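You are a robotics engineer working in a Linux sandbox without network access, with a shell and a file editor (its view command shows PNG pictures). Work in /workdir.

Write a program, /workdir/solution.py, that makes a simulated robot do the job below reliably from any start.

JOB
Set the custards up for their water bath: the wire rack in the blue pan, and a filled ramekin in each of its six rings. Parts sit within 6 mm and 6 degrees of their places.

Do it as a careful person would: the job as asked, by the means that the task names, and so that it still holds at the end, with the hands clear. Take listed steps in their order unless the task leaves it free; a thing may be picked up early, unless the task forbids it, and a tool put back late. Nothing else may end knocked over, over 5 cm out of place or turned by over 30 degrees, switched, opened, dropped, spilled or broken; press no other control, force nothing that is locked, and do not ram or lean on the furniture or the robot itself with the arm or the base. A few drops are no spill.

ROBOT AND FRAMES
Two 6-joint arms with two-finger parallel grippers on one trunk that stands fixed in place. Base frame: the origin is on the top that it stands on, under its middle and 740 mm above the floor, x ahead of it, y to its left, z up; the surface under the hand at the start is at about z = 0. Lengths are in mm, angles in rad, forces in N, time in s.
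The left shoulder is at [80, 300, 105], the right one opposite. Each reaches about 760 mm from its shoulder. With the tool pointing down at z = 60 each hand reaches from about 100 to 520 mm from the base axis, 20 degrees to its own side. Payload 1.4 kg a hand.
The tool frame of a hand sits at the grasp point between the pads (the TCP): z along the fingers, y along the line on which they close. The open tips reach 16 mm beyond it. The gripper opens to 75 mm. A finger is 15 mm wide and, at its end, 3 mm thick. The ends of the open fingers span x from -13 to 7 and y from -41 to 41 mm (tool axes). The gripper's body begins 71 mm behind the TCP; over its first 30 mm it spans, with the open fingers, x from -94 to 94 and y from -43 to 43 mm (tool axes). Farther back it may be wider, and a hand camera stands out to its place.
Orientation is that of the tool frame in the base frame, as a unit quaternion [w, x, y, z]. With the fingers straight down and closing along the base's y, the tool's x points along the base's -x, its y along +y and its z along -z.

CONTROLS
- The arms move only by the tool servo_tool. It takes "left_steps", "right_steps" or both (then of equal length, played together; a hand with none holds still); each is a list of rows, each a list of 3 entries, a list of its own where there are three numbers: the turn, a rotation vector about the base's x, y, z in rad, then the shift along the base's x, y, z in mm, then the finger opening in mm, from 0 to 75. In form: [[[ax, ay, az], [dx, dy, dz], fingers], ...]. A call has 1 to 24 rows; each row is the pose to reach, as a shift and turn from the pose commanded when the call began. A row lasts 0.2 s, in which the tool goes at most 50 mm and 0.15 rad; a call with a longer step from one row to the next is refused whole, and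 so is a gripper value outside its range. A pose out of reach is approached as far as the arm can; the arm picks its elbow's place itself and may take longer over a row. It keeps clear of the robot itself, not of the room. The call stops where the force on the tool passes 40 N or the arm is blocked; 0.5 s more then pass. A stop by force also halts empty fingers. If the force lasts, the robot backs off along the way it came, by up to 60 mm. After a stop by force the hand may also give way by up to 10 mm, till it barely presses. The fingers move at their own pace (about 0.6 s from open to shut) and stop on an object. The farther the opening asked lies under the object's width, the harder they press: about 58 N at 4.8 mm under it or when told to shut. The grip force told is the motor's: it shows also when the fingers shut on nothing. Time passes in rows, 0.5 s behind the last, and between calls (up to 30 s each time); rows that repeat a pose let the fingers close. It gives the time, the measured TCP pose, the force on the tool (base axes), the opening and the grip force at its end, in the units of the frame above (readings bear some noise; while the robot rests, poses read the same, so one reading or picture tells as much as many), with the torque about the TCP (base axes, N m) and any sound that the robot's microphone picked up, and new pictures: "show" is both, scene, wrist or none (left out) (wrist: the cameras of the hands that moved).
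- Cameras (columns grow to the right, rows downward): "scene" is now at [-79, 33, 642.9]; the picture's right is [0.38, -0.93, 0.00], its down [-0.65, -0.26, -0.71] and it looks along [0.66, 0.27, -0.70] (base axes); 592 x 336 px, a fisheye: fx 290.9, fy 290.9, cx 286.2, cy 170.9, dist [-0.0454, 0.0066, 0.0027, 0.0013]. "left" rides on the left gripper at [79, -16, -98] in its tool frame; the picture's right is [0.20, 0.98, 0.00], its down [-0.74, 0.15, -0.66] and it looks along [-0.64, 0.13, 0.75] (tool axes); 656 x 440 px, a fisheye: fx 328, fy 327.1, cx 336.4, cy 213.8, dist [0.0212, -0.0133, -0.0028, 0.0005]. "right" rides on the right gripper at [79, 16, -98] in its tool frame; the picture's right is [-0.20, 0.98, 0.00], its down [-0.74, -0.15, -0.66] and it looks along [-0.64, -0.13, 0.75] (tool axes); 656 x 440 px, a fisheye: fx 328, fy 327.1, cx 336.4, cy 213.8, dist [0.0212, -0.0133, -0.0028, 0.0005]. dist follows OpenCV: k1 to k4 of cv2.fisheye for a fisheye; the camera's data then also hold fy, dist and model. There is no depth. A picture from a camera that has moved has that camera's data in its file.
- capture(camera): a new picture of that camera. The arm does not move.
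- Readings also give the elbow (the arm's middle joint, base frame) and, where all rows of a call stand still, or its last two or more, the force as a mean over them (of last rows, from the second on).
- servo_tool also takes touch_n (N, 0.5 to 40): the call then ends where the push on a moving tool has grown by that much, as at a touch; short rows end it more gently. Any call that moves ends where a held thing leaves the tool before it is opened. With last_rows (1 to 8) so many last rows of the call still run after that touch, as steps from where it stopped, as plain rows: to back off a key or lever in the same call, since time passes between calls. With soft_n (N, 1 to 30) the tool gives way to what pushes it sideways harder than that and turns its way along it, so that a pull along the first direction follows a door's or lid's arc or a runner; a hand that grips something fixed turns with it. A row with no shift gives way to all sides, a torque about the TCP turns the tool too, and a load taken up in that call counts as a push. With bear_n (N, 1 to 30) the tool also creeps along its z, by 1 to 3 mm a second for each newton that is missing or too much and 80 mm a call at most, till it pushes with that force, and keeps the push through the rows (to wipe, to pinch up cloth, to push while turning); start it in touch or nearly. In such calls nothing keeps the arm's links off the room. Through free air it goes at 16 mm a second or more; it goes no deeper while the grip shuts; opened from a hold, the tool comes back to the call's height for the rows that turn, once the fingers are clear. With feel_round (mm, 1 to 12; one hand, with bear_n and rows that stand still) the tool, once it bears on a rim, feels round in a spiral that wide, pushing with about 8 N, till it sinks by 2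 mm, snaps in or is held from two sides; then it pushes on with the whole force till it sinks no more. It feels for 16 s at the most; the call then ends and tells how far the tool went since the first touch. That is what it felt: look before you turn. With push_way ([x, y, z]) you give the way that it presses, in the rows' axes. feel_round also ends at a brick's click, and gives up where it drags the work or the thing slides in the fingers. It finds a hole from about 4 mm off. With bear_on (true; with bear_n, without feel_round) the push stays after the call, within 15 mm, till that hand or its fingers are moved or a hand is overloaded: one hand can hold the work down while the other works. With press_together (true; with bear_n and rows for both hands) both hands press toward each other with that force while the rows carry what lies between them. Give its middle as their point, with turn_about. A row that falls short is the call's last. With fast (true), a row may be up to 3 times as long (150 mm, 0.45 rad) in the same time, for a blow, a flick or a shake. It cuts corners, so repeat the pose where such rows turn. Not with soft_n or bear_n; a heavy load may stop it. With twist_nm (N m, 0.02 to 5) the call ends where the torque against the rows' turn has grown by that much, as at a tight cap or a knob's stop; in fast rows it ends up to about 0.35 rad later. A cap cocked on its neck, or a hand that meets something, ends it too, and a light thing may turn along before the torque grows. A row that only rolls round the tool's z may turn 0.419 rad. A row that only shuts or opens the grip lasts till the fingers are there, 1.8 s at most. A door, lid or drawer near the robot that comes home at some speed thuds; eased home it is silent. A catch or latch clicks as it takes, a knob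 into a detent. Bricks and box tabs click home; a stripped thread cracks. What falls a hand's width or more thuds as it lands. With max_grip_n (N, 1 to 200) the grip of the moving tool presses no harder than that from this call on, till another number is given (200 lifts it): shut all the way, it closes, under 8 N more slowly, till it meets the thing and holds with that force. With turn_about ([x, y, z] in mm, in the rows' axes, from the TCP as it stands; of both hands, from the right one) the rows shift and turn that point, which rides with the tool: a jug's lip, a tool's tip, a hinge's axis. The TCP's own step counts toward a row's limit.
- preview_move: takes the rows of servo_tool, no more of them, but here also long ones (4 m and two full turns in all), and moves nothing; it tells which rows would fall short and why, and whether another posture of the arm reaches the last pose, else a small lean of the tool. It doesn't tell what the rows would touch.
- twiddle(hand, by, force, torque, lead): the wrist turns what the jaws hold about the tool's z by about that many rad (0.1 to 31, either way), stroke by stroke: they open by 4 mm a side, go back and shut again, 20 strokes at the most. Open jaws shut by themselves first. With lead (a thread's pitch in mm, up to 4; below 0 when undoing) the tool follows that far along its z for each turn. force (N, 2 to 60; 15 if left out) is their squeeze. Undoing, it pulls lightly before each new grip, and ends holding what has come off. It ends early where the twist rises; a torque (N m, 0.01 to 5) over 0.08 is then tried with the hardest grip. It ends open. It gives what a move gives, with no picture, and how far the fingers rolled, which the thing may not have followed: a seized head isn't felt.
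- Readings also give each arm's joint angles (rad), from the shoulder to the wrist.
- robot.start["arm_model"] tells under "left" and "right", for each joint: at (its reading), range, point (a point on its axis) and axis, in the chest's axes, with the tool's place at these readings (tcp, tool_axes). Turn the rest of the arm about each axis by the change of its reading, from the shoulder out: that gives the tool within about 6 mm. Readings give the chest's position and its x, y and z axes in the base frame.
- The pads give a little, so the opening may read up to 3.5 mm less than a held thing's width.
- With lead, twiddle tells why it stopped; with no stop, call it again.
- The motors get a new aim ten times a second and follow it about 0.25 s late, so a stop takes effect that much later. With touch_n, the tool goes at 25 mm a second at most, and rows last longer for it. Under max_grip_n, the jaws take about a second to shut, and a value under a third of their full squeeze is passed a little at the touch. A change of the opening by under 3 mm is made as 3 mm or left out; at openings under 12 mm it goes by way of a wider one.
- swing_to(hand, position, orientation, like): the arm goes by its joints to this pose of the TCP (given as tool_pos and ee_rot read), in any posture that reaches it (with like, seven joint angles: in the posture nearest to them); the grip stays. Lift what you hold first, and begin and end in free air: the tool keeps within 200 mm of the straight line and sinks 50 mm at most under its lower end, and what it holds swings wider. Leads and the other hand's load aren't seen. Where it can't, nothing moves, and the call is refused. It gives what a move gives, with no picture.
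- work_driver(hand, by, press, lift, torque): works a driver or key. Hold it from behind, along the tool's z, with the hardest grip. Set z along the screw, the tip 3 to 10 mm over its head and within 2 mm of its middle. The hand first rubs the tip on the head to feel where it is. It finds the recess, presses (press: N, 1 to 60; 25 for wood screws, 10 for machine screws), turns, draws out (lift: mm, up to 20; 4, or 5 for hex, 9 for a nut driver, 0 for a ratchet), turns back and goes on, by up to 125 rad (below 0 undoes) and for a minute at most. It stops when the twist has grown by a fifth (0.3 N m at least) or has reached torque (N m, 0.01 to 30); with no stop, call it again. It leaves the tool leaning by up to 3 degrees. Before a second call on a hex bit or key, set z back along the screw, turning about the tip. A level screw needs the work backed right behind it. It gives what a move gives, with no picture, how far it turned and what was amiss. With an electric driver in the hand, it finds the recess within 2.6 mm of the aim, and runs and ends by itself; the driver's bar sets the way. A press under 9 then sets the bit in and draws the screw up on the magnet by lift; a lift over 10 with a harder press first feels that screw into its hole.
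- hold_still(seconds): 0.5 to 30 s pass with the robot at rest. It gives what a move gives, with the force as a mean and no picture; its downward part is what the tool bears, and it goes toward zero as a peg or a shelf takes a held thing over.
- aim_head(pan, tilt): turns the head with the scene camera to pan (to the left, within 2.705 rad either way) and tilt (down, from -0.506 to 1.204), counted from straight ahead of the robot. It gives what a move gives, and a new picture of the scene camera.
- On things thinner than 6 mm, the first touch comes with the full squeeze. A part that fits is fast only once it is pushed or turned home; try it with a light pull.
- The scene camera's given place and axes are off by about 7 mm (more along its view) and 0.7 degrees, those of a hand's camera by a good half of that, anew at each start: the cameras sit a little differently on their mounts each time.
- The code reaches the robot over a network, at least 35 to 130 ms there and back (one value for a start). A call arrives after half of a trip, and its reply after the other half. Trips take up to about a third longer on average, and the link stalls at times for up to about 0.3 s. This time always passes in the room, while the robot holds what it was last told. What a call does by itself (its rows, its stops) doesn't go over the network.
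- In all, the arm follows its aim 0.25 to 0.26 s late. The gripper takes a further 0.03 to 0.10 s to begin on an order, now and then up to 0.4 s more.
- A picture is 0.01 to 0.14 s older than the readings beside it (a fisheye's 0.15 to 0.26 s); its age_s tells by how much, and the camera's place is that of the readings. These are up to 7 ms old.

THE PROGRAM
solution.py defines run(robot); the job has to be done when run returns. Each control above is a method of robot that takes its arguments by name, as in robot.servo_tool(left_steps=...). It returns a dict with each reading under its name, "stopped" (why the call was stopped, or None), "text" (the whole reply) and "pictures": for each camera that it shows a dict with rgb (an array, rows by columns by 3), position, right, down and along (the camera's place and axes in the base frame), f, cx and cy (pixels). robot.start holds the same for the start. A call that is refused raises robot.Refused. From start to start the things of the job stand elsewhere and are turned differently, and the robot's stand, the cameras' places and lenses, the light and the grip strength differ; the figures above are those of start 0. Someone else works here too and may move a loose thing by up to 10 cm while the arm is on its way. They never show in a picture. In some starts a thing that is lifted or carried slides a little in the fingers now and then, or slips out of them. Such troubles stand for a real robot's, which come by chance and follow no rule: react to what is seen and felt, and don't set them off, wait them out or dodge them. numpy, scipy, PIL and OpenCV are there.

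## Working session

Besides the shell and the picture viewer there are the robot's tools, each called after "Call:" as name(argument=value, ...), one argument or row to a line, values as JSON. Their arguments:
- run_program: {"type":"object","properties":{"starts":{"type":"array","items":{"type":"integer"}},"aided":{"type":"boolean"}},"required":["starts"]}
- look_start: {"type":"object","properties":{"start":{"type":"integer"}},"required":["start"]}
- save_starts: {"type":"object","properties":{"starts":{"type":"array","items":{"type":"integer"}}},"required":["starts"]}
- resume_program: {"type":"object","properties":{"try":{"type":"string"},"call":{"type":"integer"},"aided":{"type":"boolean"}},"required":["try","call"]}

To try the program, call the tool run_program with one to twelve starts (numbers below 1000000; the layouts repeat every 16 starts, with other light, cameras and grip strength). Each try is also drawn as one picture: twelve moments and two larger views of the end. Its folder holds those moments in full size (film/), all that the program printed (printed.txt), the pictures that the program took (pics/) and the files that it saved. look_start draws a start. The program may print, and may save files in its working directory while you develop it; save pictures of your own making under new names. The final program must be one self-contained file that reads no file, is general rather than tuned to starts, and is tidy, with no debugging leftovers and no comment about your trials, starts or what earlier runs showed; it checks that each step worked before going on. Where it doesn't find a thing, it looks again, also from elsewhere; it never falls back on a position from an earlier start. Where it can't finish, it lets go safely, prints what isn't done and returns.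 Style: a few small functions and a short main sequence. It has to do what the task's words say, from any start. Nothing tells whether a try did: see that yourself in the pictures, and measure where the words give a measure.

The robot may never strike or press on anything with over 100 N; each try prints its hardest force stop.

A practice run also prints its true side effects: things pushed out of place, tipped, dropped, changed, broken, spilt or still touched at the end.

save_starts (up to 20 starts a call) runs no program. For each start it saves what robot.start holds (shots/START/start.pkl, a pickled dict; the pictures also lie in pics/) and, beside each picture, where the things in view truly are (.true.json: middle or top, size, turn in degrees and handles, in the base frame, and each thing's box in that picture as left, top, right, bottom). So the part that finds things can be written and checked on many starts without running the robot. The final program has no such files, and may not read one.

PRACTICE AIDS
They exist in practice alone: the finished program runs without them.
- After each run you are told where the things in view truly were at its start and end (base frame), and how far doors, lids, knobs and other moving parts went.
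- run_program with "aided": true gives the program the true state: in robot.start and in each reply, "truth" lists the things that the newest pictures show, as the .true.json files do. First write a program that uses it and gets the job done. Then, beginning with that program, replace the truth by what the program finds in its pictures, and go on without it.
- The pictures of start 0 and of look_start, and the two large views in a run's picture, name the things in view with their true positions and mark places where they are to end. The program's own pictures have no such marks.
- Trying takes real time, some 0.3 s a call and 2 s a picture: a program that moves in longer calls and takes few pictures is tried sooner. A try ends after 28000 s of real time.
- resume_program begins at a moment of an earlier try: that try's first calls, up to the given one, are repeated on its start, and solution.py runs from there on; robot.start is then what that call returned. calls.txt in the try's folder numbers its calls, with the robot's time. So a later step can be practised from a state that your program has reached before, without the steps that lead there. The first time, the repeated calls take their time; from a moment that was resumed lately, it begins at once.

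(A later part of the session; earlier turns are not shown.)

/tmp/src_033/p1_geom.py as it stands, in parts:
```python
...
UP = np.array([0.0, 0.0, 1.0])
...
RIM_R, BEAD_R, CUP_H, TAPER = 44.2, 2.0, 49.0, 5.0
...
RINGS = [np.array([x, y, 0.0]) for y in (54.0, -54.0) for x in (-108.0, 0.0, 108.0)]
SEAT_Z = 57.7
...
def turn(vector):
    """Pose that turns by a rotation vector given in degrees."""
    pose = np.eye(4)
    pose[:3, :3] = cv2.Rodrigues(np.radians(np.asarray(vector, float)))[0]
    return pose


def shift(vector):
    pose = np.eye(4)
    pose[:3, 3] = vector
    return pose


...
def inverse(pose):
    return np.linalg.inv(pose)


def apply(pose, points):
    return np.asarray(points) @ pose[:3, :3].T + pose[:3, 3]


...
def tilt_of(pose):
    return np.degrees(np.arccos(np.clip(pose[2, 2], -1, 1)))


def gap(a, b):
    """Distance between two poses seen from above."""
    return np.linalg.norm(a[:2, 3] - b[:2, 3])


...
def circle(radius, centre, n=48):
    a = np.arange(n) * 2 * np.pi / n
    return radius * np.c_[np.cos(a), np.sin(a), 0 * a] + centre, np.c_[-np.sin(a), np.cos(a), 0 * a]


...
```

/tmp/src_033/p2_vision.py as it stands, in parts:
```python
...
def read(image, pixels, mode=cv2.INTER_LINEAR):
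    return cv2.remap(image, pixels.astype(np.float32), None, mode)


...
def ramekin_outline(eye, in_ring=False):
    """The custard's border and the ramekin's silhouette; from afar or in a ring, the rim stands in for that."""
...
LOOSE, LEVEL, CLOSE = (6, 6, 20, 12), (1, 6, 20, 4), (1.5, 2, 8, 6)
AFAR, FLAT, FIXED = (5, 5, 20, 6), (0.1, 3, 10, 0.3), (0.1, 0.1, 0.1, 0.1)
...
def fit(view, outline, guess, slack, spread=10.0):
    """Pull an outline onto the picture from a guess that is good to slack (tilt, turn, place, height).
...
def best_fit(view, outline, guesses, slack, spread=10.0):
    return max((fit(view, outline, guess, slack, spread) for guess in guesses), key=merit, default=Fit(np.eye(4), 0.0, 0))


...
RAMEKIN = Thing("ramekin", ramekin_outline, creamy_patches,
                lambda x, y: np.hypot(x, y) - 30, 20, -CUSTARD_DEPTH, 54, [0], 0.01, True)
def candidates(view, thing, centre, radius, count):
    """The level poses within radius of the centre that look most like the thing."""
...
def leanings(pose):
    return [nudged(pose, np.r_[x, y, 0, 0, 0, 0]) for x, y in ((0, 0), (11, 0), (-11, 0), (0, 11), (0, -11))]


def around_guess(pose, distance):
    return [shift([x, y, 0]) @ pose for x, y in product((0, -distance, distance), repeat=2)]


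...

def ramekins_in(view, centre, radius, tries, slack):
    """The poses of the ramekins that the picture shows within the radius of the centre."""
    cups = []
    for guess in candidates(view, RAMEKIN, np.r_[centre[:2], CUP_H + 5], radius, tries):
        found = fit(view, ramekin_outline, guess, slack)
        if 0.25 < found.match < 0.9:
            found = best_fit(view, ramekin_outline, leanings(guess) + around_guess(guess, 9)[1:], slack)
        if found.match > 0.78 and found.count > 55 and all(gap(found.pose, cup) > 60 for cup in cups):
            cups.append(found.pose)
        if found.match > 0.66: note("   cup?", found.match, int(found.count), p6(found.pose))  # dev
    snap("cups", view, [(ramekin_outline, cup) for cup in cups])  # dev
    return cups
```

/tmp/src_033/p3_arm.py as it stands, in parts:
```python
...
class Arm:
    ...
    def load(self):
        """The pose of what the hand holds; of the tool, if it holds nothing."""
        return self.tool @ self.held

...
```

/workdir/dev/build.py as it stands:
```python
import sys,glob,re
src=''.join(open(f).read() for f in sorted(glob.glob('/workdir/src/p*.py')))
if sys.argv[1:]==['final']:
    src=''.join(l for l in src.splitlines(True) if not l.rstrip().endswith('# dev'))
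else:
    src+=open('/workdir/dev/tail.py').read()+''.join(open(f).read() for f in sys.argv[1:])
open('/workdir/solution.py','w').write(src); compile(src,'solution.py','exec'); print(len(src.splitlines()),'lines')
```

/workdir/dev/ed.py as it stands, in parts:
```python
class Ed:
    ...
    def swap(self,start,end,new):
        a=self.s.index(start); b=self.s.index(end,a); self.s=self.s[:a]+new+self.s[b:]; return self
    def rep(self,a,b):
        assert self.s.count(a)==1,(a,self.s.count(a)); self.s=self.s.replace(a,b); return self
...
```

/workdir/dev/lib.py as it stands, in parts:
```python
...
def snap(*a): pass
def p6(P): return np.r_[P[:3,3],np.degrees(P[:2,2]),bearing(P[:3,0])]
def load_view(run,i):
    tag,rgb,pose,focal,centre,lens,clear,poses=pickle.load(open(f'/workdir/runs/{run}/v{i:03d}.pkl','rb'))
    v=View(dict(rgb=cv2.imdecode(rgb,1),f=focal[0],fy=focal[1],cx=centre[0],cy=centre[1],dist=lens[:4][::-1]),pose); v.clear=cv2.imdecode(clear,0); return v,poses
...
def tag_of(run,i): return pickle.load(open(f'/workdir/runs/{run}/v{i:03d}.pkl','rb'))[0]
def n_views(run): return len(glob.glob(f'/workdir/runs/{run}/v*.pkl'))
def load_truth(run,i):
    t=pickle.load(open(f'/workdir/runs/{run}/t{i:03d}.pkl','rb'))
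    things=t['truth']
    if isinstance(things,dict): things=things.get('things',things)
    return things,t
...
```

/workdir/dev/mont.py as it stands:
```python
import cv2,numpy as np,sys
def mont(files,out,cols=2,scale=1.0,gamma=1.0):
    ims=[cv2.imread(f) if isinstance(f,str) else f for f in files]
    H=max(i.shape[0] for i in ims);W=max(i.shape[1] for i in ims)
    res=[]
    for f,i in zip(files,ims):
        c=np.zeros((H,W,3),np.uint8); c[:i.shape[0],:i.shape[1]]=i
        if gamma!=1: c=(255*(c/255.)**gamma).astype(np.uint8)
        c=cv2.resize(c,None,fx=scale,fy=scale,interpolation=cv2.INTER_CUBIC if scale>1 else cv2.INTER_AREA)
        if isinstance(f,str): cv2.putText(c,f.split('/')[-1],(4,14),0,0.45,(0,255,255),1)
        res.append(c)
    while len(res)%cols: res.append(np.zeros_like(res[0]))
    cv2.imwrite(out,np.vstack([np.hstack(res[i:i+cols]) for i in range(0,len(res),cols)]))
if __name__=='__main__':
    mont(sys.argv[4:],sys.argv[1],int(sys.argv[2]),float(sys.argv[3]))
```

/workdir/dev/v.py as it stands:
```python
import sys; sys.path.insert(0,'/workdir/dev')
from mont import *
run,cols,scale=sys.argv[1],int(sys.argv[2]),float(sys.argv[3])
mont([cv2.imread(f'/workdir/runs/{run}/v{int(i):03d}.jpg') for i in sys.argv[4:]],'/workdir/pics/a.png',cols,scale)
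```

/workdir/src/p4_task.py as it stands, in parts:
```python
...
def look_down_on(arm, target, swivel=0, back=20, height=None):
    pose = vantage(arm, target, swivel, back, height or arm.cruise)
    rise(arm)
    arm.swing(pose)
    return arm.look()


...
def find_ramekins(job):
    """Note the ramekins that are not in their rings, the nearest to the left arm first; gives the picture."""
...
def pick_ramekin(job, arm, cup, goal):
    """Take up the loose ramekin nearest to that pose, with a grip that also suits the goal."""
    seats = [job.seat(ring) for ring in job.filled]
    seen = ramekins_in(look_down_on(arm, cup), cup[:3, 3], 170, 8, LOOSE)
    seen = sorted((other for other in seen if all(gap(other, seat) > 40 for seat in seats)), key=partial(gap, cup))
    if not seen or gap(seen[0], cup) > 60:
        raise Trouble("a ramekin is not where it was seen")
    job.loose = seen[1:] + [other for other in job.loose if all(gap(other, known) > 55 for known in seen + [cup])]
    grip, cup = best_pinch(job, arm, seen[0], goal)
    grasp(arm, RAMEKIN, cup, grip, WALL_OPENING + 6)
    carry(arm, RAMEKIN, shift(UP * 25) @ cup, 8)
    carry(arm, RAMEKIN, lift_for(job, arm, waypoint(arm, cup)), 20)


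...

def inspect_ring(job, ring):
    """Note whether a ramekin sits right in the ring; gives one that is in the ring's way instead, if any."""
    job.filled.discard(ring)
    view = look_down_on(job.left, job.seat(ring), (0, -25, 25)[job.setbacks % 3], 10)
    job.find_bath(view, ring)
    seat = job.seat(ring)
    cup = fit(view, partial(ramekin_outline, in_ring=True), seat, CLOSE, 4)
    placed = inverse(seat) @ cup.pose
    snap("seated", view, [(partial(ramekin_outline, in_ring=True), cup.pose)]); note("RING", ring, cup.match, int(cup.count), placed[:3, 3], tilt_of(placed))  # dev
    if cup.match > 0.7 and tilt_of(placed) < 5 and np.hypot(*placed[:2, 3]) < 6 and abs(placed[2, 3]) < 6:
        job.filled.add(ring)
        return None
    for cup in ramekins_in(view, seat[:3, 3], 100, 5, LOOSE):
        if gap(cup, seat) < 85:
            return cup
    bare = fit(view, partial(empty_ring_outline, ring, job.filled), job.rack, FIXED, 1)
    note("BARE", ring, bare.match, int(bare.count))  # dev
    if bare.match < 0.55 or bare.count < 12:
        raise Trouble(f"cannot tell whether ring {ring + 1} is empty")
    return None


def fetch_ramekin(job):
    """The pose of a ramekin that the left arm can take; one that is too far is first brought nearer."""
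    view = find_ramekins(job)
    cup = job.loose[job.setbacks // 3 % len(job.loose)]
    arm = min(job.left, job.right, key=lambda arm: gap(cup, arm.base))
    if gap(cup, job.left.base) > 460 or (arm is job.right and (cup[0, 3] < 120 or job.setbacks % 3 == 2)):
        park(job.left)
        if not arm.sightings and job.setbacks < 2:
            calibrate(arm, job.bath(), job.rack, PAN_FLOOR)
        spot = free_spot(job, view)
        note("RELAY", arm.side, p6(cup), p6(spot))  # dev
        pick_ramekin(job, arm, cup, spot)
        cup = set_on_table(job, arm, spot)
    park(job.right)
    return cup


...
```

View /workdir/pics/b.png

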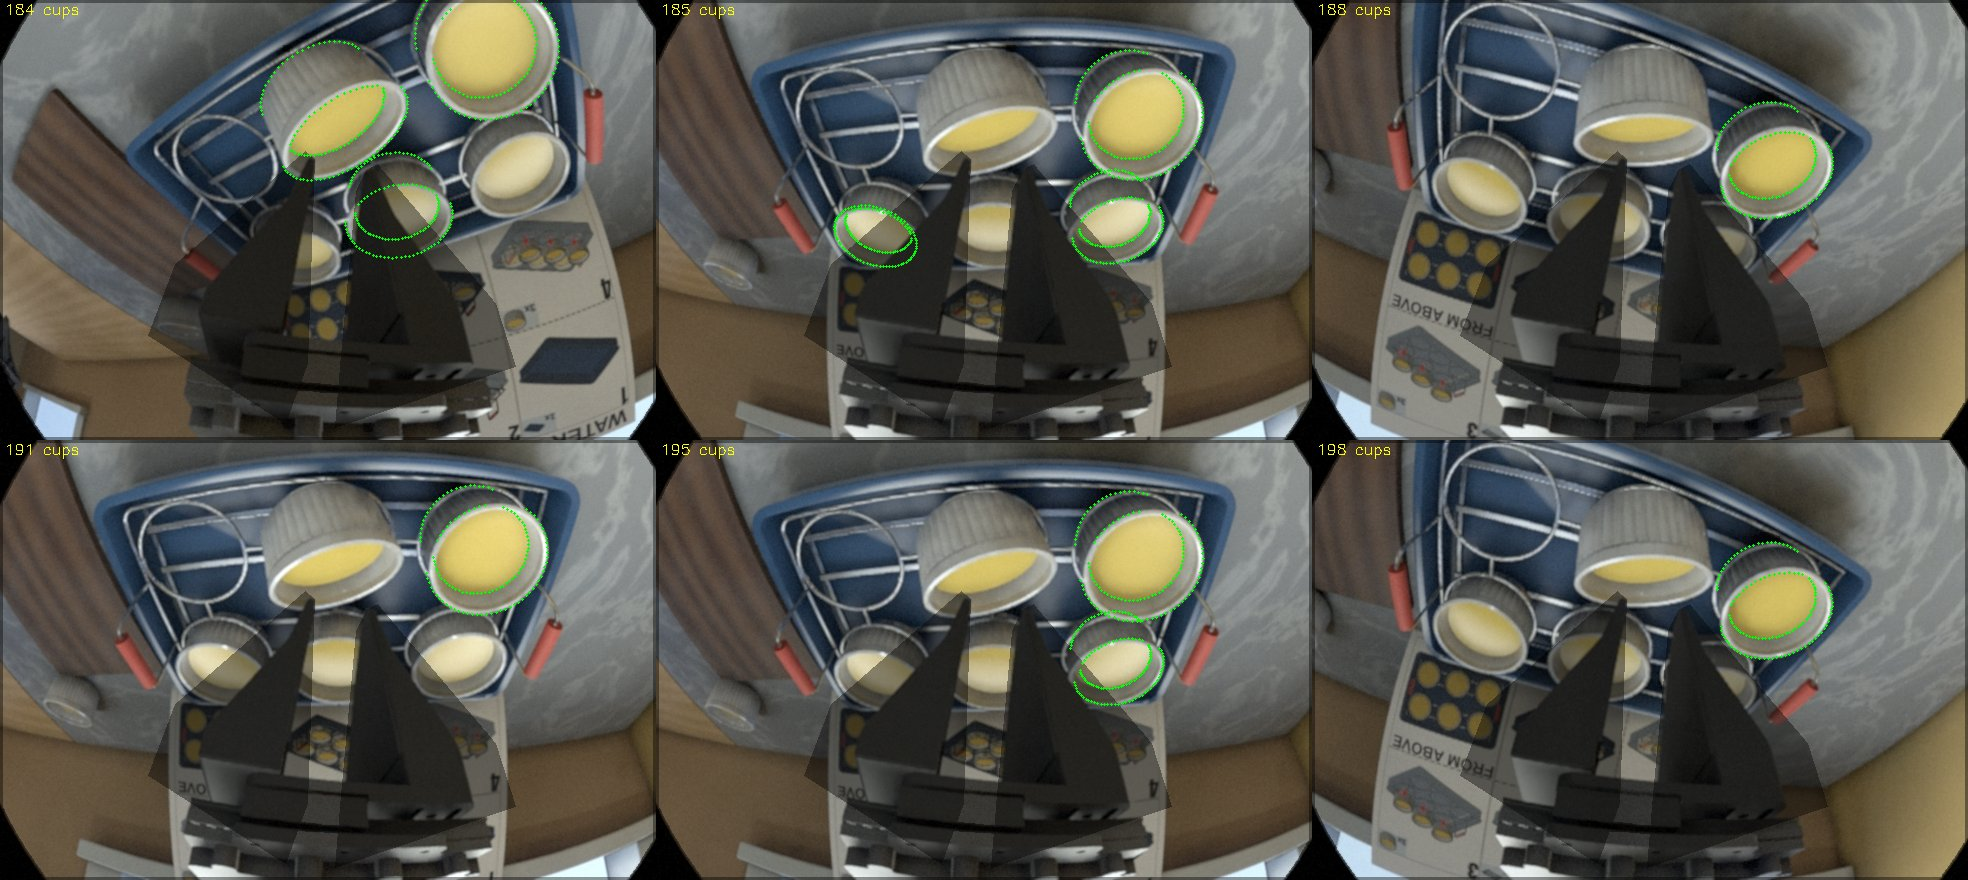

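View /workdir/pics/a.png

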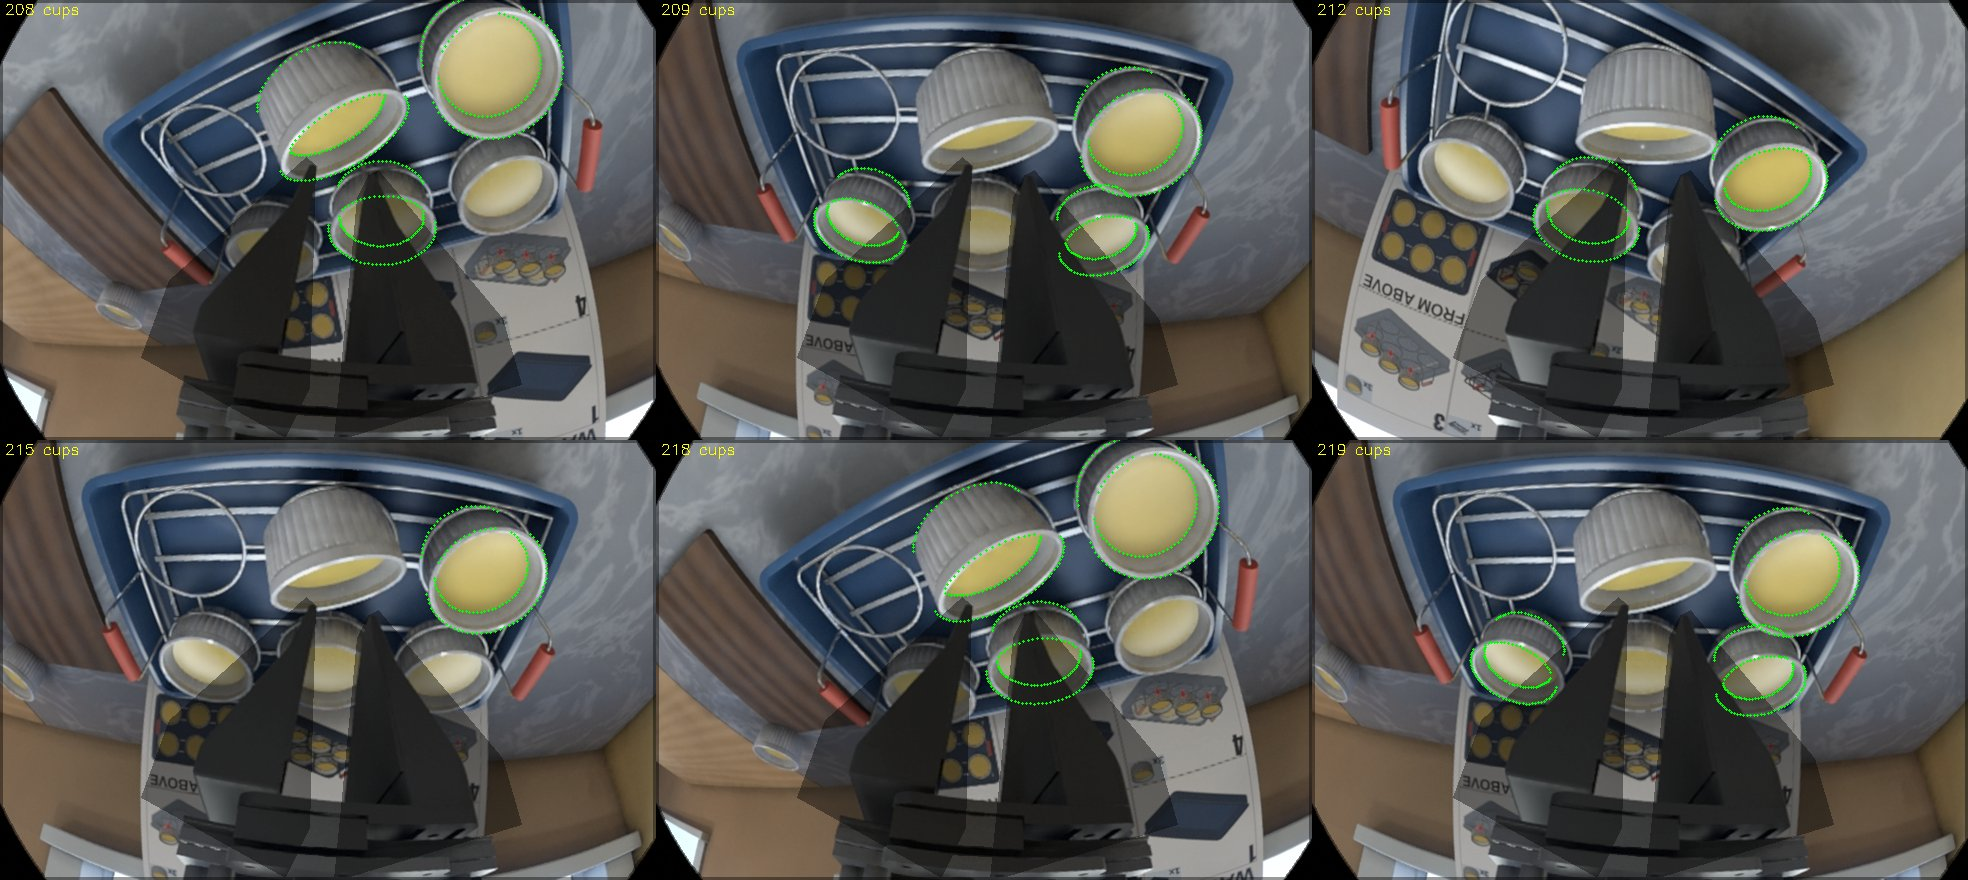

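```bash
cd /workdir && grep -H "Setback" runs/03[23]_*/printed.txt | cut -c1-170; cat dev/final.py; cat dev/resume.py; head -5 runs/035_start116/calls.txt; grep -n "66[0-9]\." runs/035_start116/calls.txt | head
```

```text
runs/032_start1000/printed.txt:Setback: cannot see the ramekin
runs/032_start1003/printed.txt:Setback: stopped in row 7 (left hand): the held thing left the tool; the commanded pose is now the measured one
runs/032_start1004/printed.txt:Setback: the rack does not sit in the middle of the pan
runs/032_start1004/printed.txt:Setback: stopped in row 8 (left hand): the held thing left the tool; the commanded pose is now the measured one
runs/032_start1004/printed.txt:Setback: stopped in row 8 (right hand): the held thing left the tool; the commanded pose is now the measured one
runs/032_start1007/printed.txt:Setback: stopped in row 7 (left hand): the held thing left the tool; the commanded pose is now the measured one
runs/032_start1007/printed.txt:Setback: stopped in row 5 (left hand): the held thing left the tool; the commanded pose is now the measured one
runs/032_start1007/printed.txt:Setback: stopped in row 7 (left hand): the held thing left the tool; the commanded pose is now the measured one
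runs/032_start1010/printed.txt:Setback: cannot see the rack
runs/032_start1011/printed.txt:Setback: cannot see the ramekin
runs/033_start1014/printed.txt:Setback: stopped in row 15 (right hand): the held thing left the tool; the commanded pose is now the measured one
runs/033_start1014/printed.txt:Setback: a ramekin is not where it was seen
runs/033_start1014/printed.txt:Setback: a ramekin is not where it was seen
runs/033_start1014/printed.txt:Setback: a ramekin is not where it was seen
runs/033_start1014/printed.txt:Setback: a ramekin is not where it was seen
runs/033_start1014/printed.txt:Setback: a ramekin is not where it was seen
runs/033_start1014/printed.txt:Setback: a ramekin is not where it was seen
runs/033_start1014/printed.txt:Setback: a ramekin is not where it was seen
runs/033_start1014/printed.txt:Setback: a ramekin is not where it was seen
runs/033_start1014/printed.txt:Setback: a ramekin is not where it was seen
runs/033_start1014/printed.txt:Setback: a ramekin is not where it was seen
runs/033_start1014/printed.txt:Setback: a ramekin is not where it was seen
runs/033_start1014/printed.txt:Setback: a ramekin is not where it was seen
runs/033_start1014/printed.txt:Setback: a ramekin is not where it was seen
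runs/033_start1014/printed.txt:Setback: a ramekin is not where it was seen
runs/033_start1014/printed.txt:Setback: a ramekin is not where it was seen
runs/033_start1014/printed.txt:Setback: a ramekin is not where it was seen
runs/033_start1014/printed.txt:Setback: cannot find another ramekin
runs/033_start1014/printed.txt:Setback: a ramekin is not where it was seen
runs/033_start1014/printed.txt:Setback: a ramekin is not where it was seen
runs/033_start1014/printed.txt:Setback: a ramekin is not where it was seen
runs/033_start1014/printed.txt:Setback: a ramekin is not where it was seen
runs/033_start1014/printed.txt:Setback: cannot find another ramekin
runs/033_start1014/printed.txt:Setback: a ramekin is not where it was seen
runs/033_start1014/printed.txt:Setback: a ramekin is not where it was seen
runs/033_start5043/printed.txt:Setback: stopped in row 11 (left hand): the held thing left the tool; the commanded pose is now the measured one
runs/033_start5043/printed.txt:Setback: cannot find the rack
runs/033_start5043/printed.txt:Setback: cannot find the rack
runs/033_start5043/printed.txt:Setback: cannot find the rack
runs/033_start5043/printed.txt:Setback: cannot find the rack
runs/033_start5043/printed.txt:Setback: cannot find the rack
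runs/033_start5043/printed.txt:Setback: cannot find the rack
runs/033_start5043/printed.txt:Setback: cannot find the rack
runs/033_start5043/printed.txt:Setback: cannot find the rack
runs/033_start5043/printed.txt:Setback: cannot find the rack
runs/033_start5043/printed.txt:Setback: cannot find the rack
runs/033_start5043/printed.txt:Setback: cannot find the rack
runs/033_start9079/printed.txt:Setback: cannot see the ramekin
exec(open('/workdir/dev/lib.py').read())
np.set_printoptions(precision=1)
for run in sorted(sum([glob.glob(f'/workdir/runs/{a}*') for a in sys.argv[1:]],[])):
    run=os.path.basename(run); L=open(f'runs/{run}/log.txt').read().split('\n'); print('==',run)
    for k,l in enumerate(L):
        if l.startswith('RACK MISS'):
            i=int([x for x in L[:k] if x.startswith('  snap')][-1].split()[1]); th,_=load_truth(run,i)
            T,R=[facing([true_pose(t) for t in th if t['name']==n][0],-90,180) for n in ('enamel pan','wire rack')]
            print('  ',l[:48],'true',step_between(T,R)[2:5])
        elif l.startswith('SETB'): print('  ',l[:70])

_Spy_getattr = _Spy.__getattr__
def run(robot):
    spy = _Spy(robot)
    if "arm_model" not in robot.start or "left" not in robot.start.get("pictures", {}):
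        start = dict(_pk.load(open('/workdir/shots/2/start.pkl', 'rb')))
        r = robot.servo_tool(left_steps=[[[0, 0, 0], [0, 0, 60 * k / 6], 60] for k in (1, 2, 3, 4, 5, 6, 6)])
        r = robot.hold_still(seconds=1)
        start.update({k: v for k, v in r.items() if k != "pictures"})
        start["pictures"] = {s: robot.capture(camera=s)["pictures"][s] for s in ("left", "right")}
        spy.start = start
    _run(spy)
1 1.8 s servo_tool
2 3.1 s servo_tool
3 4.5 s servo_tool
4 7.1 s servo_tool
5 9.2 s servo_tool
429:429 660.0 s servo_tool
430:430 661.5 s servo_tool
431:431 663.7 s servo_tool
432:432 664.8 s hold_still
433:433 664.8 s capture
```

```bash
cd /workdir && cp -r src /tmp/src_035 && cat > /tmp/e1.py <<'E'
exec(open('/workdir/dev/ed.py').read())
with Ed('p2_vision.py') as e:
    e.swap('def ramekins_in(', '    snap("cups", view,', '''def ramekins_in(view, centre, radius, tries, slack, hints=()):
    """The poses of the ramekins that the picture shows within the radius of the centre, or at one of the hints."""
    fits, cups = [best_fit(view, ramekin_outline, hints, slack)], []
    for guess in candidates(view, RAMEKIN, np.r_[centre[:2], CUP_H + 5], radius, tries):
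        found = fit(view, ramekin_outline, guess, slack)
        if 0.25 < found.match < 0.9:
            found = best_fit(view, ramekin_outline, leanings(guess) + around_guess(guess, 9)[1:], slack)
        fits.append(found)
    for found in fits:
        enough = found.match > 0.78 and found.count > max(55, 30 + tilt_of(found.pose))
        if enough and all(gap(found.pose, cup) > 60 for cup in cups):
            cups.append(found.pose)
        if found.match > 0.66: note("   cup?", found.match, int(found.count), p6(found.pose))  # dev
''')
E
cat dev/ed.py; python3 /tmp/e1.py; tail -22 src/p2_vision.py
cat > dev/t51.py <<'E'
exec(open('/workdir/dev/lib.py').read())
import time
def note(*a): pass
def wedged(seat):
    return [seat @ shift(UP*-14) @ turn(turn(UP*way)[:3,0]*35) @ shift(UP*CUP_H/2) for way in range(0,360,45)]
for run,idx in (('035_start116',range(183,199)),('035_start115',range(207,223))):
    rack=None
    for i in idx:
        v,poses=load_view(run,i); tag=tag_of(run,i)
        if tag=='rack': rack=poses[0]
        if tag!='cups' or rack is None: continue
        for ring in (4,5,3):
            seat=rack@shift(RINGS[ring]+UP*SEAT_Z); t=time.time()
            f=best_fit(v,ramekin_outline,wedged(seat),LOOSE)
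            print(run,i,ring,round(f.match,2),int(f.count),p6(inverse(seat)@f.pose),round(tilt_of(f.pose)),round(time.time()-t,2))
E
OMP_NUM_THREADS=1 python3 dev/t51.py
```

```text
class Ed:
    def __init__(self,f): self.f='/workdir/src/'+f; self.s=open(self.f).read()
    def swap(self,start,end,new):
        a=self.s.index(start); b=self.s.index(end,a); self.s=self.s[:a]+new+self.s[b:]; return self
    def rep(self,a,b):
        assert self.s.count(a)==1,(a,self.s.count(a)); self.s=self.s.replace(a,b); return self
    def __enter__(self): return self
    def __exit__(self,t,*a):
        if t is None: open(self.f,'w').write(self.s)
            found = other
    snap(thing.name, view, [(thing.outline, found.pose)]); note(thing.name, found.match, int(found.count), p6(found.pose), "d", step_between(guess, found.pose))  # dev
    if found.match < 0.55 or found.count < 30:
        raise Trouble(f"cannot see the {thing.name}")
    return facing(found.pose, heading_of(guess), thing.period)


def ramekins_in(view, centre, radius, tries, slack, hints=()):
    """The poses of the ramekins that the picture shows within the radius of the centre, or at one of the hints."""
    fits, cups = [best_fit(view, ramekin_outline, hints, slack)], []
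    for guess in candidates(view, RAMEKIN, np.r_[centre[:2], CUP_H + 5], radius, tries):
        found = fit(view, ramekin_outline, guess, slack)
        if 0.25 < found.match < 0.9:
            found = best_fit(view, ramekin_outline, leanings(guess) + around_guess(guess, 9)[1:], slack)
        fits.append(found)
    for found in fits:
        enough = found.match > 0.78 and found.count > max(55, 30 + tilt_of(found.pose))
        if enough and all(gap(found.pose, cup) > 60 for cup in cups):
            cups.append(found.pose)
        if found.match > 0.66: note("   cup?", found.match, int(found.count), p6(found.pose))  # dev
    snap("cups", view, [(ramekin_outline, cup) for cup in cups])  # dev
    return cups
035_start116 188 4 0.86 96 [ -5.04   0.03  19.4  -16.2   30.25   9.43] 37 0.17
035_start116 188 5 0.67 89 [  8.81  -0.12 -11.17  19.88 -14.71   3.95] 25 0.17
035_start116 188 3 1.0 129 [-1.15 -0.04  1.28 -1.53 -1.27 -0.12] 2 0.18
035_start116 191 4 0.91 105 [ -6.02   6.26  10.67 -15.71  30.01   1.92] 36 0.17
035_start116 191 5 0.68 69 [  3.32 -17.73  18.64  37.87  -4.78   0.33] 41 0.17
035_start116 191 3 0.98 131 [ 0.01 -0.58  3.33 -1.94  0.99 -0.31] 2 0.17
035_start116 194 4 0.98 113 [ -5.87   7.12   9.7  -14.76  29.87   8.47] 36 0.17
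035_start116 194 5 0.9 76 [-1.21 -0.37 10.25 32.36 -6.46 -0.02] 35 0.16
035_start116 194 3 0.93 101 [0.47 2.03 0.97 2.44 3.43 0.26] 4 0.16
035_start116 195 4 0.88 99 [ -7.71   6.04  11.13 -15.47  29.76   8.88] 36 0.18
035_start116 195 5 0.75 78 [  0.69 -16.41  17.05  37.15  -4.99   0.33] 41 0.18
035_start116 195 3 0.98 128 [-1.22 -0.49  3.15 -0.59  1.94  0.24] 2 0.19
035_start116 198 4 0.87 98 [ -5.88  -0.89  19.9  -17.21  29.53   2.7 ] 37 0.18
035_start116 198 5 0.64 84 [  8.16   0.33 -11.38  18.42 -14.83   3.14] 24 0.19
035_start116 198 3 0.99 126 [-0.69 -0.01  1.96 -1.65 -0.09  0.02] 2 0.19
035_start115 212 4 0.78 88 [ -4.9    2.05  14.72 -16.97  31.27  10.08] 39 0.19
035_start115 212 5 0.59 76 [-10.89  22.92  -4.79 -10.56  24.24   5.42] 28 0.17
035_start115 212 3 0.98 118 [ 0.51  0.81  1.6  -1.48 -0.07  0.05] 1 0.18
035_start115 215 4 0.93 107 [ -5.77   7.36   7.41 -16.22  31.24   9.57] 38 0.17
035_start115 215 5 0.71 91 [ 13.14  -0.13 -14.71  24.25 -15.43   5.79] 30 0.16
035_start115 215 3 0.99 131 [ 0.11  0.29  1.31 -1.49 -0.71  0.24] 2 0.18
035_start115 218 4 0.93 106 [ -7.45   7.76   8.88 -16.75  32.89  10.18] 40 0.19
035_start115 218 5 0.8 79 [ 2.85 -0.22  6.73 33.15 -7.52  0.07] 36 0.17
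035_start115 218 3 0.99 124 [ 0.4   0.24  2.9  -1.92  1.67  0.16] 3 0.17
035_start115 219 4 0.93 104 [ -7.93   6.22   8.46 -16.88  30.97   2.59] 38 0.17
035_start115 219 5 0.7 71 [  4.69 -16.54  15.16  38.18  -4.24   0.34] 42 0.18
035_start115 219 3 0.98 131 [-1.28 -0.67  2.14 -0.75  0.45  0.07] 1 0.17
035_start115 222 4 0.83 93 [ -4.64   1.97  14.93 -16.81  31.32   9.99] 39 0.17
035_start115 222 5 0.61 67 [  8.14  -3.55  -8.02  20.19 -15.34   4.05] 26 0.16
035_start115 222 3 0.96 118 [-2.26  3.27 -2.37  1.33  0.95 -0.14] 2 0.18
```

```bash
cd /workdir && cat > dev/t52.py <<'E'
exec(open('/workdir/dev/lib.py').read())
def note(*a): pass
def wedged(seat):
    return [seat @ shift(UP*-14) @ turn(turn(UP*way)[:3,0]*35) @ shift(UP*CUP_H/2) for way in range(0,360,45)]
rows=[]
for run in sorted(glob.glob('runs/035*')):
    run=os.path.basename(run); rack=None
    for i in range(n_views(run)):
        tag=tag_of(run,i)
        if tag not in('cups',): continue
        v,poses=load_view(run,i); th,t=load_truth(run,i)
        cups=[np.array(x['centre']) for x in th if 'filled' in x['name']]
        for P in poses:
            mid=apply(P,-UP*24.5); d=min([np.linalg.norm(mid[:2]-c[:2]) for c in cups]+[999])
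            b=fit(v,lambda e: ramekin_outline(e)[:2],P,FIXED,1); f=fit(v,ramekin_outline,P,FIXED,1)
            rows.append((run,i,t['camera'],d,b.match,b.count,f.match,f.count,tilt_of(P),P[:3,3]))
good=[r for r in rows if r[3]<35]; bad=[r for r in rows if r[3]>=35]
print(len(good),len(bad))
for cam in ('scene','left','right'):
    g=np.array([r[4:9] for r in good if r[2]==cam]); print(cam,len(g)); print(np.percentile(g,[0,1,5,50,99,100],axis=0))
for r in bad: print(r[0],r[1],r[2],np.array(r[3:9]),r[9])
E
OMP_NUM_THREADS=1 python3 dev/t52.py
```

```text
1158 8
scene 627
[[  0.66  38.     0.78 101.22   0.04]
 [  0.71  42.     0.81 105.09   0.07]
 [  0.87  52.     0.85 110.42   0.22]
 [  1.    60.     0.97 127.69   1.41]
 [  1.    62.     1.   134.    11.31]
 [  1.    62.     1.   134.    17.36]]
left 413
[[  0.71  17.28   0.65  35.     0.07]
 [  0.79  19.48   0.83  56.79   0.26]
 [  0.84  24.71   0.86  64.4    0.5 ]
 [  1.    57.     0.96 116.44   1.4 ]
 [  1.    62.     1.   131.    35.73]
 [  1.    62.     1.   132.    39.62]]
right 118
[[  0.77  20.25   0.78  56.     0.4 ]
 [  0.77  22.12   0.79  56.91   0.55]
 [  0.79  25.96   0.84  62.19   0.68]
 [  0.98  47.41   0.97 106.87   1.43]
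 [  1.    70.64   1.   132.02  11.92]
 [  1.    72.     1.   133.    12.39]]
035_start113 138 left [121.53   0.     0.     0.89  62.88  60.46] [321.25 208.55  40.11]
035_start113 172 left [271.02   0.     0.     0.91  65.45  16.08] [709.97  91.79  57.28]
035_start113 248 right [352.53   0.     0.     0.88  63.55  17.4 ] [791.56  83.    53.28]
035_start113 249 left [427.24   0.     0.     0.96  68.86  18.83] [844.96 -25.75  53.58]
035_start113 324 right [367.62   0.     0.     0.78  56.27   8.7 ] [804.13 125.04  56.64]
035_start113 338 left [310.45   0.     0.     0.92  65.96  16.48] [739.62  31.98  59.46]
035_start116 81 left [156.87   0.83  28.29   0.79  63.24   7.15] [544.19  97.72  51.29]
035_start118 112 scene [ 43.26   1.    61.     0.95 126.83   4.04] [398.75 166.34  56.71]
```

```bash
cd /workdir && cat > /tmp/e2.py <<'E'
exec(open('/workdir/dev/ed.py').read())
with Ed('p2_vision.py') as e:
    e.swap('def ramekins_in(', '    snap("cups", view,', '''def shows_custard(view, cup):
    border = fit(view, lambda eye: ramekin_outline(eye)[:2], cup, FIXED, 1)
    return border.match > 0.55 and border.count > 14


def ramekins_in(view, centre, radius, tries, slack, hints=()):
    """The poses of the ramekins that the picture shows at the hints or within the radius of the centre."""
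    fits, cups = sorted((fit(view, ramekin_outline, hint, slack) for hint in hints), key=merit, reverse=True), []
    for guess in candidates(view, RAMEKIN, np.r_[centre[:2], CUP_H + 5], radius, tries):
        found = fit(view, ramekin_outline, guess, slack)
        if 0.25 < found.match < 0.9:
            found = best_fit(view, ramekin_outline, leanings(guess) + around_guess(guess, 9)[1:], slack)
        fits.append(found)
    for found in fits:
        new = found.match > 0.78 and found.count > 55 and all(gap(found.pose, cup) > 60 for cup in cups)
        if new and shows_custard(view, found.pose):
            cups.append(found.pose)
        if found.match > 0.66: note("   cup?", found.match, int(found.count), p6(found.pose))  # dev
''')
with Ed('p4_task.py') as e:
    e.rep('seen = ramekins_in(look_down_on(arm, cup), cup[:3, 3], 170, 8, LOOSE)','seen = ramekins_in(look_down_on(arm, cup), cup[:3, 3], 170, 8, LOOSE, [cup])')
    e.rep('''    for cup in ramekins_in(view, seat[:3, 3], 100, 5, LOOSE):
''','''    wedged = [seat @ shift(UP * -14) @ turn(35 * axis) @ shift(UP * CUP_H / 2) for axis in circle(1, 0, 8)[0]]
    for cup in ramekins_in(view, seat[:3, 3], 100, 5, LOOSE, wedged):
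''')
E
python3 /tmp/e2.py; grep -n "cups" runs/035*/log.txt | wc -l
cat > dev/t53.py <<'E'
exec(open('/workdir/dev/lib.py').read())
# how often does the head miss a cup?
import collections
C=collections.Counter()
for run in sorted(glob.glob('runs/03[45]*')+glob.glob('runs/03[01]*')):
    run=os.path.basename(run)
    if not os.path.exists(f'runs/{run}/v000.pkl'): continue
    for i in range(n_views(run)):
        if tag_of(run,i)!='cups': continue
        try: th,t=load_truth(run,i)
        except Exception: continue
        if t['camera']!='scene' or not th: continue
        poses=pickle.load(open(f'/workdir/runs/{run}/v{i:03d}.pkl','rb'))[-1]
        cups=[x for x in th if 'filled' in x['name']]
        missed=[x for x in cups if all(np.linalg.norm(P[:2,3]-x['centre'][:2])>40 for P in poses)]
        C[(len(cups),len(missed))]+=1
        if missed: print(run,i,[(x['centre'],x['tilt']) for x in missed])
print(C)
E
OMP_NUM_THREADS=1 python3 dev/t53.py | tail -70
```

```text
455
030_start46 110 [([436.0, 135.0, 37.0], 0)]
031_start53 23 [([542.0, -225.0, 31.0], 12)]
031_start53 42 [([542.0, -225.0, 31.0], 12)]
031_start53 71 [([542.0, -225.0, 31.0], 12)]
031_start53 97 [([542.0, -225.0, 31.0], 12)]
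031_start53 123 [([542.0, -225.0, 31.0], 12)]
031_start53 149 [([542.0, -225.0, 31.0], 12)]
035_start113 113 [([109.0, 149.0, 24.0], 180)]
035_start113 143 [([109.0, 149.0, 24.0], 180)]
035_start113 163 [([109.0, 149.0, 24.0], 180)]
035_start113 164 [([109.0, 149.0, 24.0], 180)]
035_start113 165 [([109.0, 149.0, 24.0], 180)]
035_start113 166 [([109.0, 149.0, 24.0], 180)]
035_start113 177 [([109.0, 149.0, 24.0], 180)]
035_start113 178 [([109.0, 149.0, 24.0], 180)]
035_start113 179 [([109.0, 149.0, 24.0], 180)]
035_start113 180 [([109.0, 149.0, 24.0], 180)]
035_start113 196 [([109.0, 149.0, 24.0], 180)]
035_start113 197 [([109.0, 149.0, 24.0], 180)]
035_start113 198 [([109.0, 149.0, 24.0], 180)]
035_start113 199 [([109.0, 149.0, 24.0], 180)]
035_start113 215 [([109.0, 149.0, 24.0], 180)]
035_start113 216 [([109.0, 149.0, 24.0], 180)]
035_start113 217 [([109.0, 149.0, 24.0], 180)]
035_start113 218 [([109.0, 149.0, 24.0], 180)]
035_start113 234 [([109.0, 149.0, 24.0], 180)]
035_start113 235 [([109.0, 149.0, 24.0], 180)]
035_start113 236 [([109.0, 149.0, 24.0], 180)]
035_start113 237 [([109.0, 149.0, 24.0], 180)]
035_start113 253 [([109.0, 149.0, 24.0], 180)]
035_start113 254 [([109.0, 149.0, 24.0], 180)]
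035_start113 255 [([109.0, 149.0, 24.0], 180)]
035_start113 256 [([109.0, 149.0, 24.0], 180)]
035_start113 272 [([109.0, 149.0, 24.0], 180)]
035_start113 273 [([109.0, 149.0, 24.0], 180)]
035_start113 274 [([109.0, 149.0, 24.0], 180)]
035_start113 275 [([109.0, 149.0, 24.0], 180)]
035_start113 291 [([109.0, 149.0, 24.0], 180)]
035_start113 292 [([109.0, 149.0, 24.0], 180)]
035_start113 293 [([109.0, 149.0, 24.0], 180)]
035_start113 294 [([109.0, 149.0, 24.0], 180)]
035_start113 310 [([109.0, 149.0, 24.0], 180)]
035_start113 311 [([109.0, 149.0, 24.0], 180)]
035_start113 312 [([109.0, 149.0, 24.0], 180)]
035_start113 313 [([109.0, 149.0, 24.0], 180)]
035_start113 329 [([109.0, 149.0, 24.0], 180)]
035_start113 330 [([109.0, 149.0, 24.0], 180)]
035_start113 331 [([109.0, 149.0, 24.0], 180)]
035_start113 332 [([109.0, 149.0, 24.0], 180)]
035_start115 76 [([316.0, 216.0, 49.0], 52)]
035_start115 92 [([318.0, 222.0, 47.0], 44)]
035_start115 101 [([338.0, 246.0, 47.0], 44)]
035_start115 117 [([338.0, 246.0, 48.0], 39)]
035_start115 125 [([338.0, 246.0, 48.0], 39)]
035_start115 151 [([338.0, 246.0, 48.0], 39)]
035_start115 170 [([338.0, 246.0, 48.0], 39)]
035_start116 23 [([494.0, -64.0, 34.0], 0)]
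035_start116 42 [([494.0, -64.0, 34.0], 0)]
035_start116 61 [([539.0, -187.0, 30.0], 8), ([494.0, -64.0, 34.0], 0)]
035_start116 99 [([539.0, -187.0, 30.0], 8), ([494.0, -64.0, 34.0], 0)]
035_start116 125 [([447.0, 115.0, 37.0], 0), ([539.0, -187.0, 30.0], 8)]
035_start116 134 [([332.0, 220.0, 49.0], 35), ([539.0, -187.0, 30.0], 8), ([494.0, -64.0, 34.0], 0)]
035_start116 135 [([332.0, 220.0, 49.0], 35), ([539.0, -187.0, 30.0], 8), ([445.0, 222.0, 37.0], 0), ([494.0, -64.0, 34.0], 0)]
035_start116 136 [([332.0, 220.0, 49.0], 35)]
035_start117 40 [([342.0, 245.0, 53.0], 66)]
035_start117 66 [([342.0, 245.0, 53.0], 66)]
035_start117 78 [([342.0, 245.0, 53.0], 66)]
035_start118 112 [([361.0, 149.0, 58.0], 0)]
Counter({(6, 0): 152, (6, 1): 63, (6, 2): 3, (6, 3): 1, (6, 4): 1})
```

```bash
cd /workdir && grep -n -E "SETBACK|DROP|RING|BARE|FILL|snap .* cups" runs/035_start117/log.txt | head -60; python3 - <<'E'
import sys; sys.path.insert(0,'dev')
from lib import *
run='035_start117'; last=None
for i in range(30,110):
    th,t=load_truth(run,i)
    for x in th:
        if 'filled' in x['name'] and x['tilt']>15:
            s=(x['centre'],x['tilt'])
            if s!=last: print(i,tag_of(run,i),s)
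            last=s
E
```

```text
98:RING 0 0.41 70 [3.  2.8 1.6] 0.23
99:  snap 22 cups
100:BARE 0 0.82 40
110:  snap 23 cups
111:FILL 0 [236.5   0.6  52.4  -0.2   0.5   0. ]
116:  snap 24 cups
133:DROP left [206.7  40.1 136.2   0.3   0.  -60.4]
137:SETBACK 164.4 dropped on purpose
142:RING 0 0.41 65 [-2.6  1.8  3.4] 0.42
143:  snap 30 cups
144:BARE 0 0.78 35
153:  snap 31 cups
154:FILL 0 [193.8  49.4  50.3   1.8   0.2  -0. ]
158:  snap 32 cups
178:DROP left [305.  258.2 160.    0.   -0.6 -12.4]
182:SETBACK 212.9 dropped on purpose
187:RING 0 0.27 43 [0.7 2.1 0.2] 0.07
189:  snap 39 cups
190:BARE 0 0.77 36
199:  snap 40 cups
206:  snap 41 cups
242:FILL 0 [154.2  40.   49.2   0.2  -0.2  74.2]
246:  snap 48 cups
301:RING 0 0.93 156 [-1.2  0.2 -0.2] 0.38
306:RING 1 0.34 53 [-0.5  1.   3.6] 0.5
308:  snap 65 cups
309:BARE 1 0.84 38
317:  snap 66 cups
339:  snap 70 cups
358:DROP right [ 279.1 -166.7  154.9    0.3    1.1   30.9]
362:SETBACK 349.0 dropped on purpose
368:RING 1 0.42 68 [ 0.5 -6.3 10.1] 0.7
370:  snap 77 cups
371:BARE 1 0.85 40
379:  snap 78 cups
385:  snap 79 cups
419:FILL 1 [154.3  54.9  49.1   0.   -0.1  75.1]
423:  snap 86 cups
451:DROP left [448.1 243.  128.3   0.8  -0.6  36.7]
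455:SETBACK 513.7 dropped on purpose
461:RING 1 0.94 153 [-2.  -0.6 -1. ] 0.33
466:RING 2 0.39 63 [-3.8  1.2 -0.5] 0.27
469:  snap 97 cups
470:BARE 2 0.91 43
480:  snap 98 cups
481:FILL 2 [352.2 253.8  55.3  -3.2  -8.6  -0.3]
488:  snap 99 cups
529:DROP left [453.  135.7  89.7  -0.4   0.5  36.9]
533:SETBACK 579.6 dropped on purpose
540:RING 2 0.99 160 [ 1.2  3.6 -0.4] 0.23
545:RING 3 0.4 61 [ 4.9 -2.1  4.4] 0.3
547:  snap 114 cups
548:BARE 3 0.93 37
556:  snap 115 cups
562:  snap 116 cups
596:FILL 3 [154.8  54.2  49.5   0.3  -0.4  75. ]
600:  snap 123 cups
656:RING 3 0.97 166 [-0.4  1.2 -0.5] 0.83
662:RING 4 0.23 37 [-1.4  1.6  0.6] 0.26
666:  snap 140 cups
37 rack ([342.0, 245.0, 53.0], 66)
91 ramekin ([341.0, 241.0, 46.0], 17)
102 ramekin ([336.0, 244.0, 65.0], 20)
```

```bash
cd /workdir && python3 dev/v.py 035_start117 3 1 39 40 58 65 77 98
```

```text
(no output)
```

View /workdir/pics/a.png

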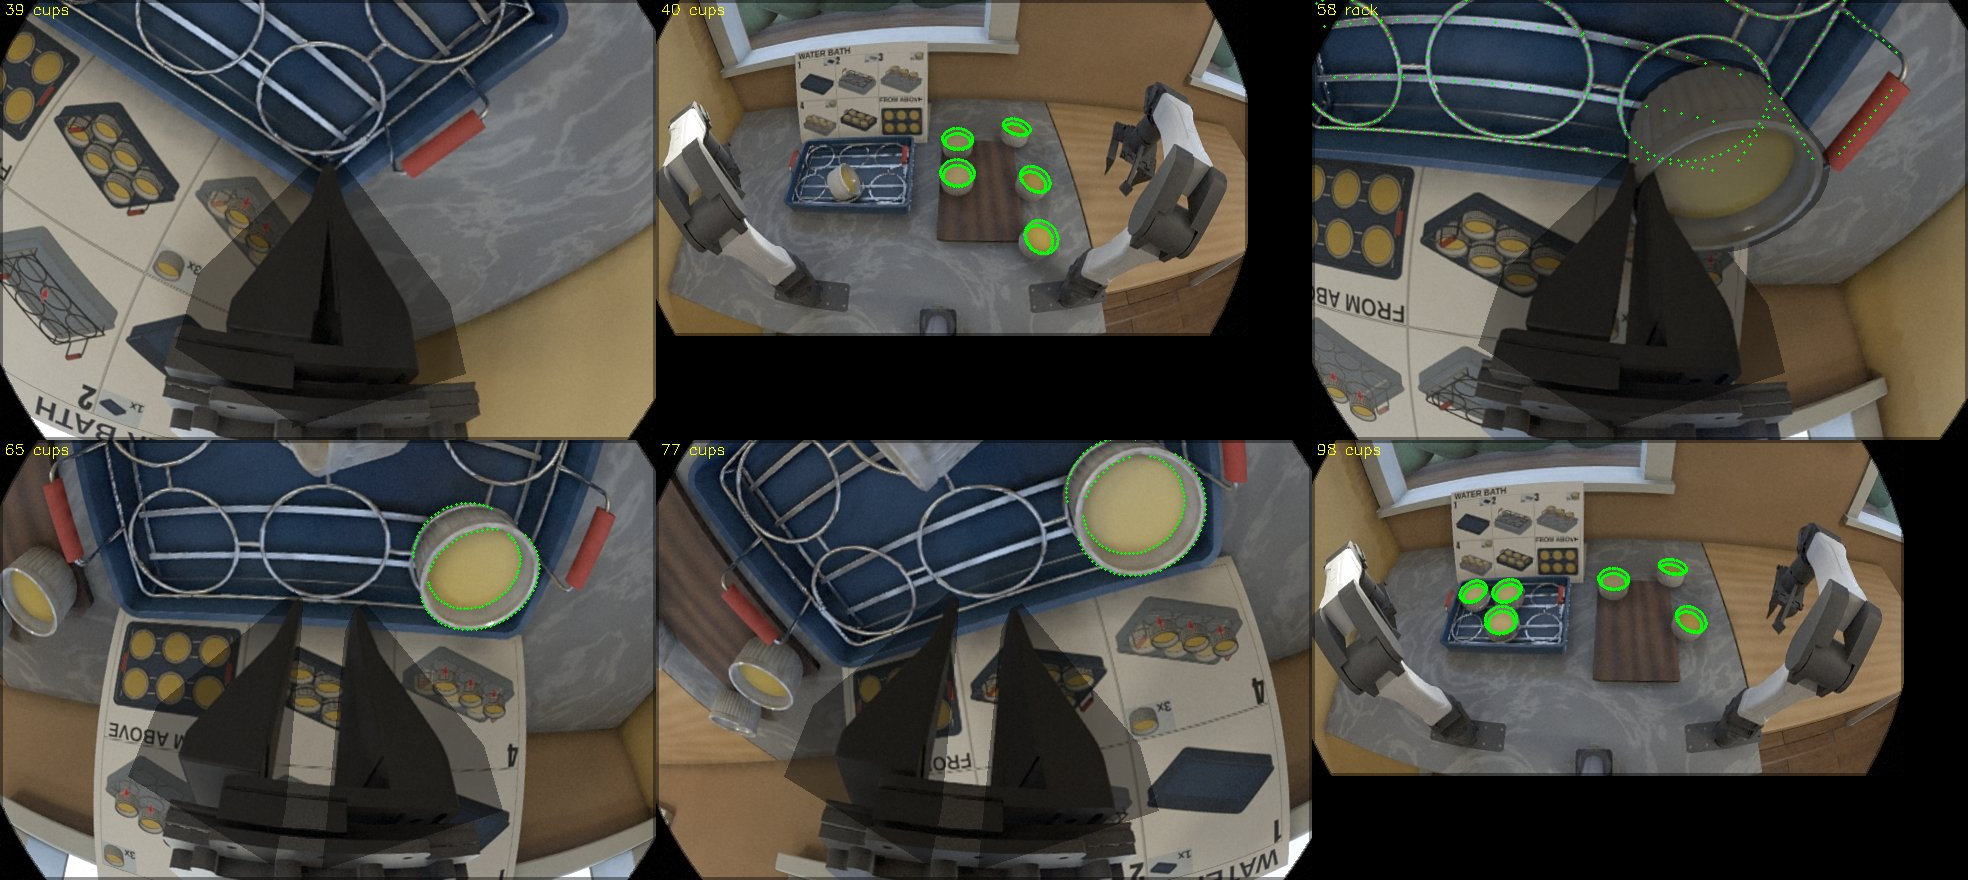

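```bash
cd /workdir && cat > /tmp/e3.py <<'E'
exec(open('/workdir/dev/ed.py').read())
with Ed('p4_task.py') as e:
    e.rep('''    wedged = [seat @ shift(UP * -14) @ turn(35 * axis) @ shift(UP * CUP_H / 2) for axis in circle(1, 0, 8)[0]]
    for cup in ramekins_in(view, seat[:3, 3], 100, 5, LOOSE, wedged):
''','''    for cup in ramekins_in(view, seat[:3, 3], 100, 5, LOOSE, wedged_in(seat)):
''')
    e.rep('''def inspect_ring(job, ring):
''','''def wedged_in(seat):
    """Poses in which a ramekin that fell on this seat may have come to lie."""
    middle = seat @ shift(UP * -12)
    return [middle @ turn(tilt * axis) @ shift(UP * CUP_H / 2) for tilt in (35, 60) for axis in circle(1, 0, 8)[0]]


def inspect_ring(job, ring):
''')
    e.rep('''    view = find_ramekins(job)
    cup = job.loose''','''    view = find_ramekins(job)
    if len(job.loose) + len(job.filled) < 6 and job.setbacks < 8:   # one that fell into the pan is hard to see from afar
        for ring in sorted(set(range(6)) - job.filled):
            astray = inspect_ring(job, ring)
            if astray is not None:
                return astray
    cup = job.loose''')
E
python3 /tmp/e3.py; python3 dev/build.py dev/resume.py; grep -E " 41[01]\.[0-9] s" runs/035_start115/calls.txt;  grep -E " 21[123]\.[0-9] s" runs/035_start117/calls.txt
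```

```text
1300 lines
263 411.4 s servo_tool
131 211.3 s servo_tool
132 212.9 s servo_tool
```

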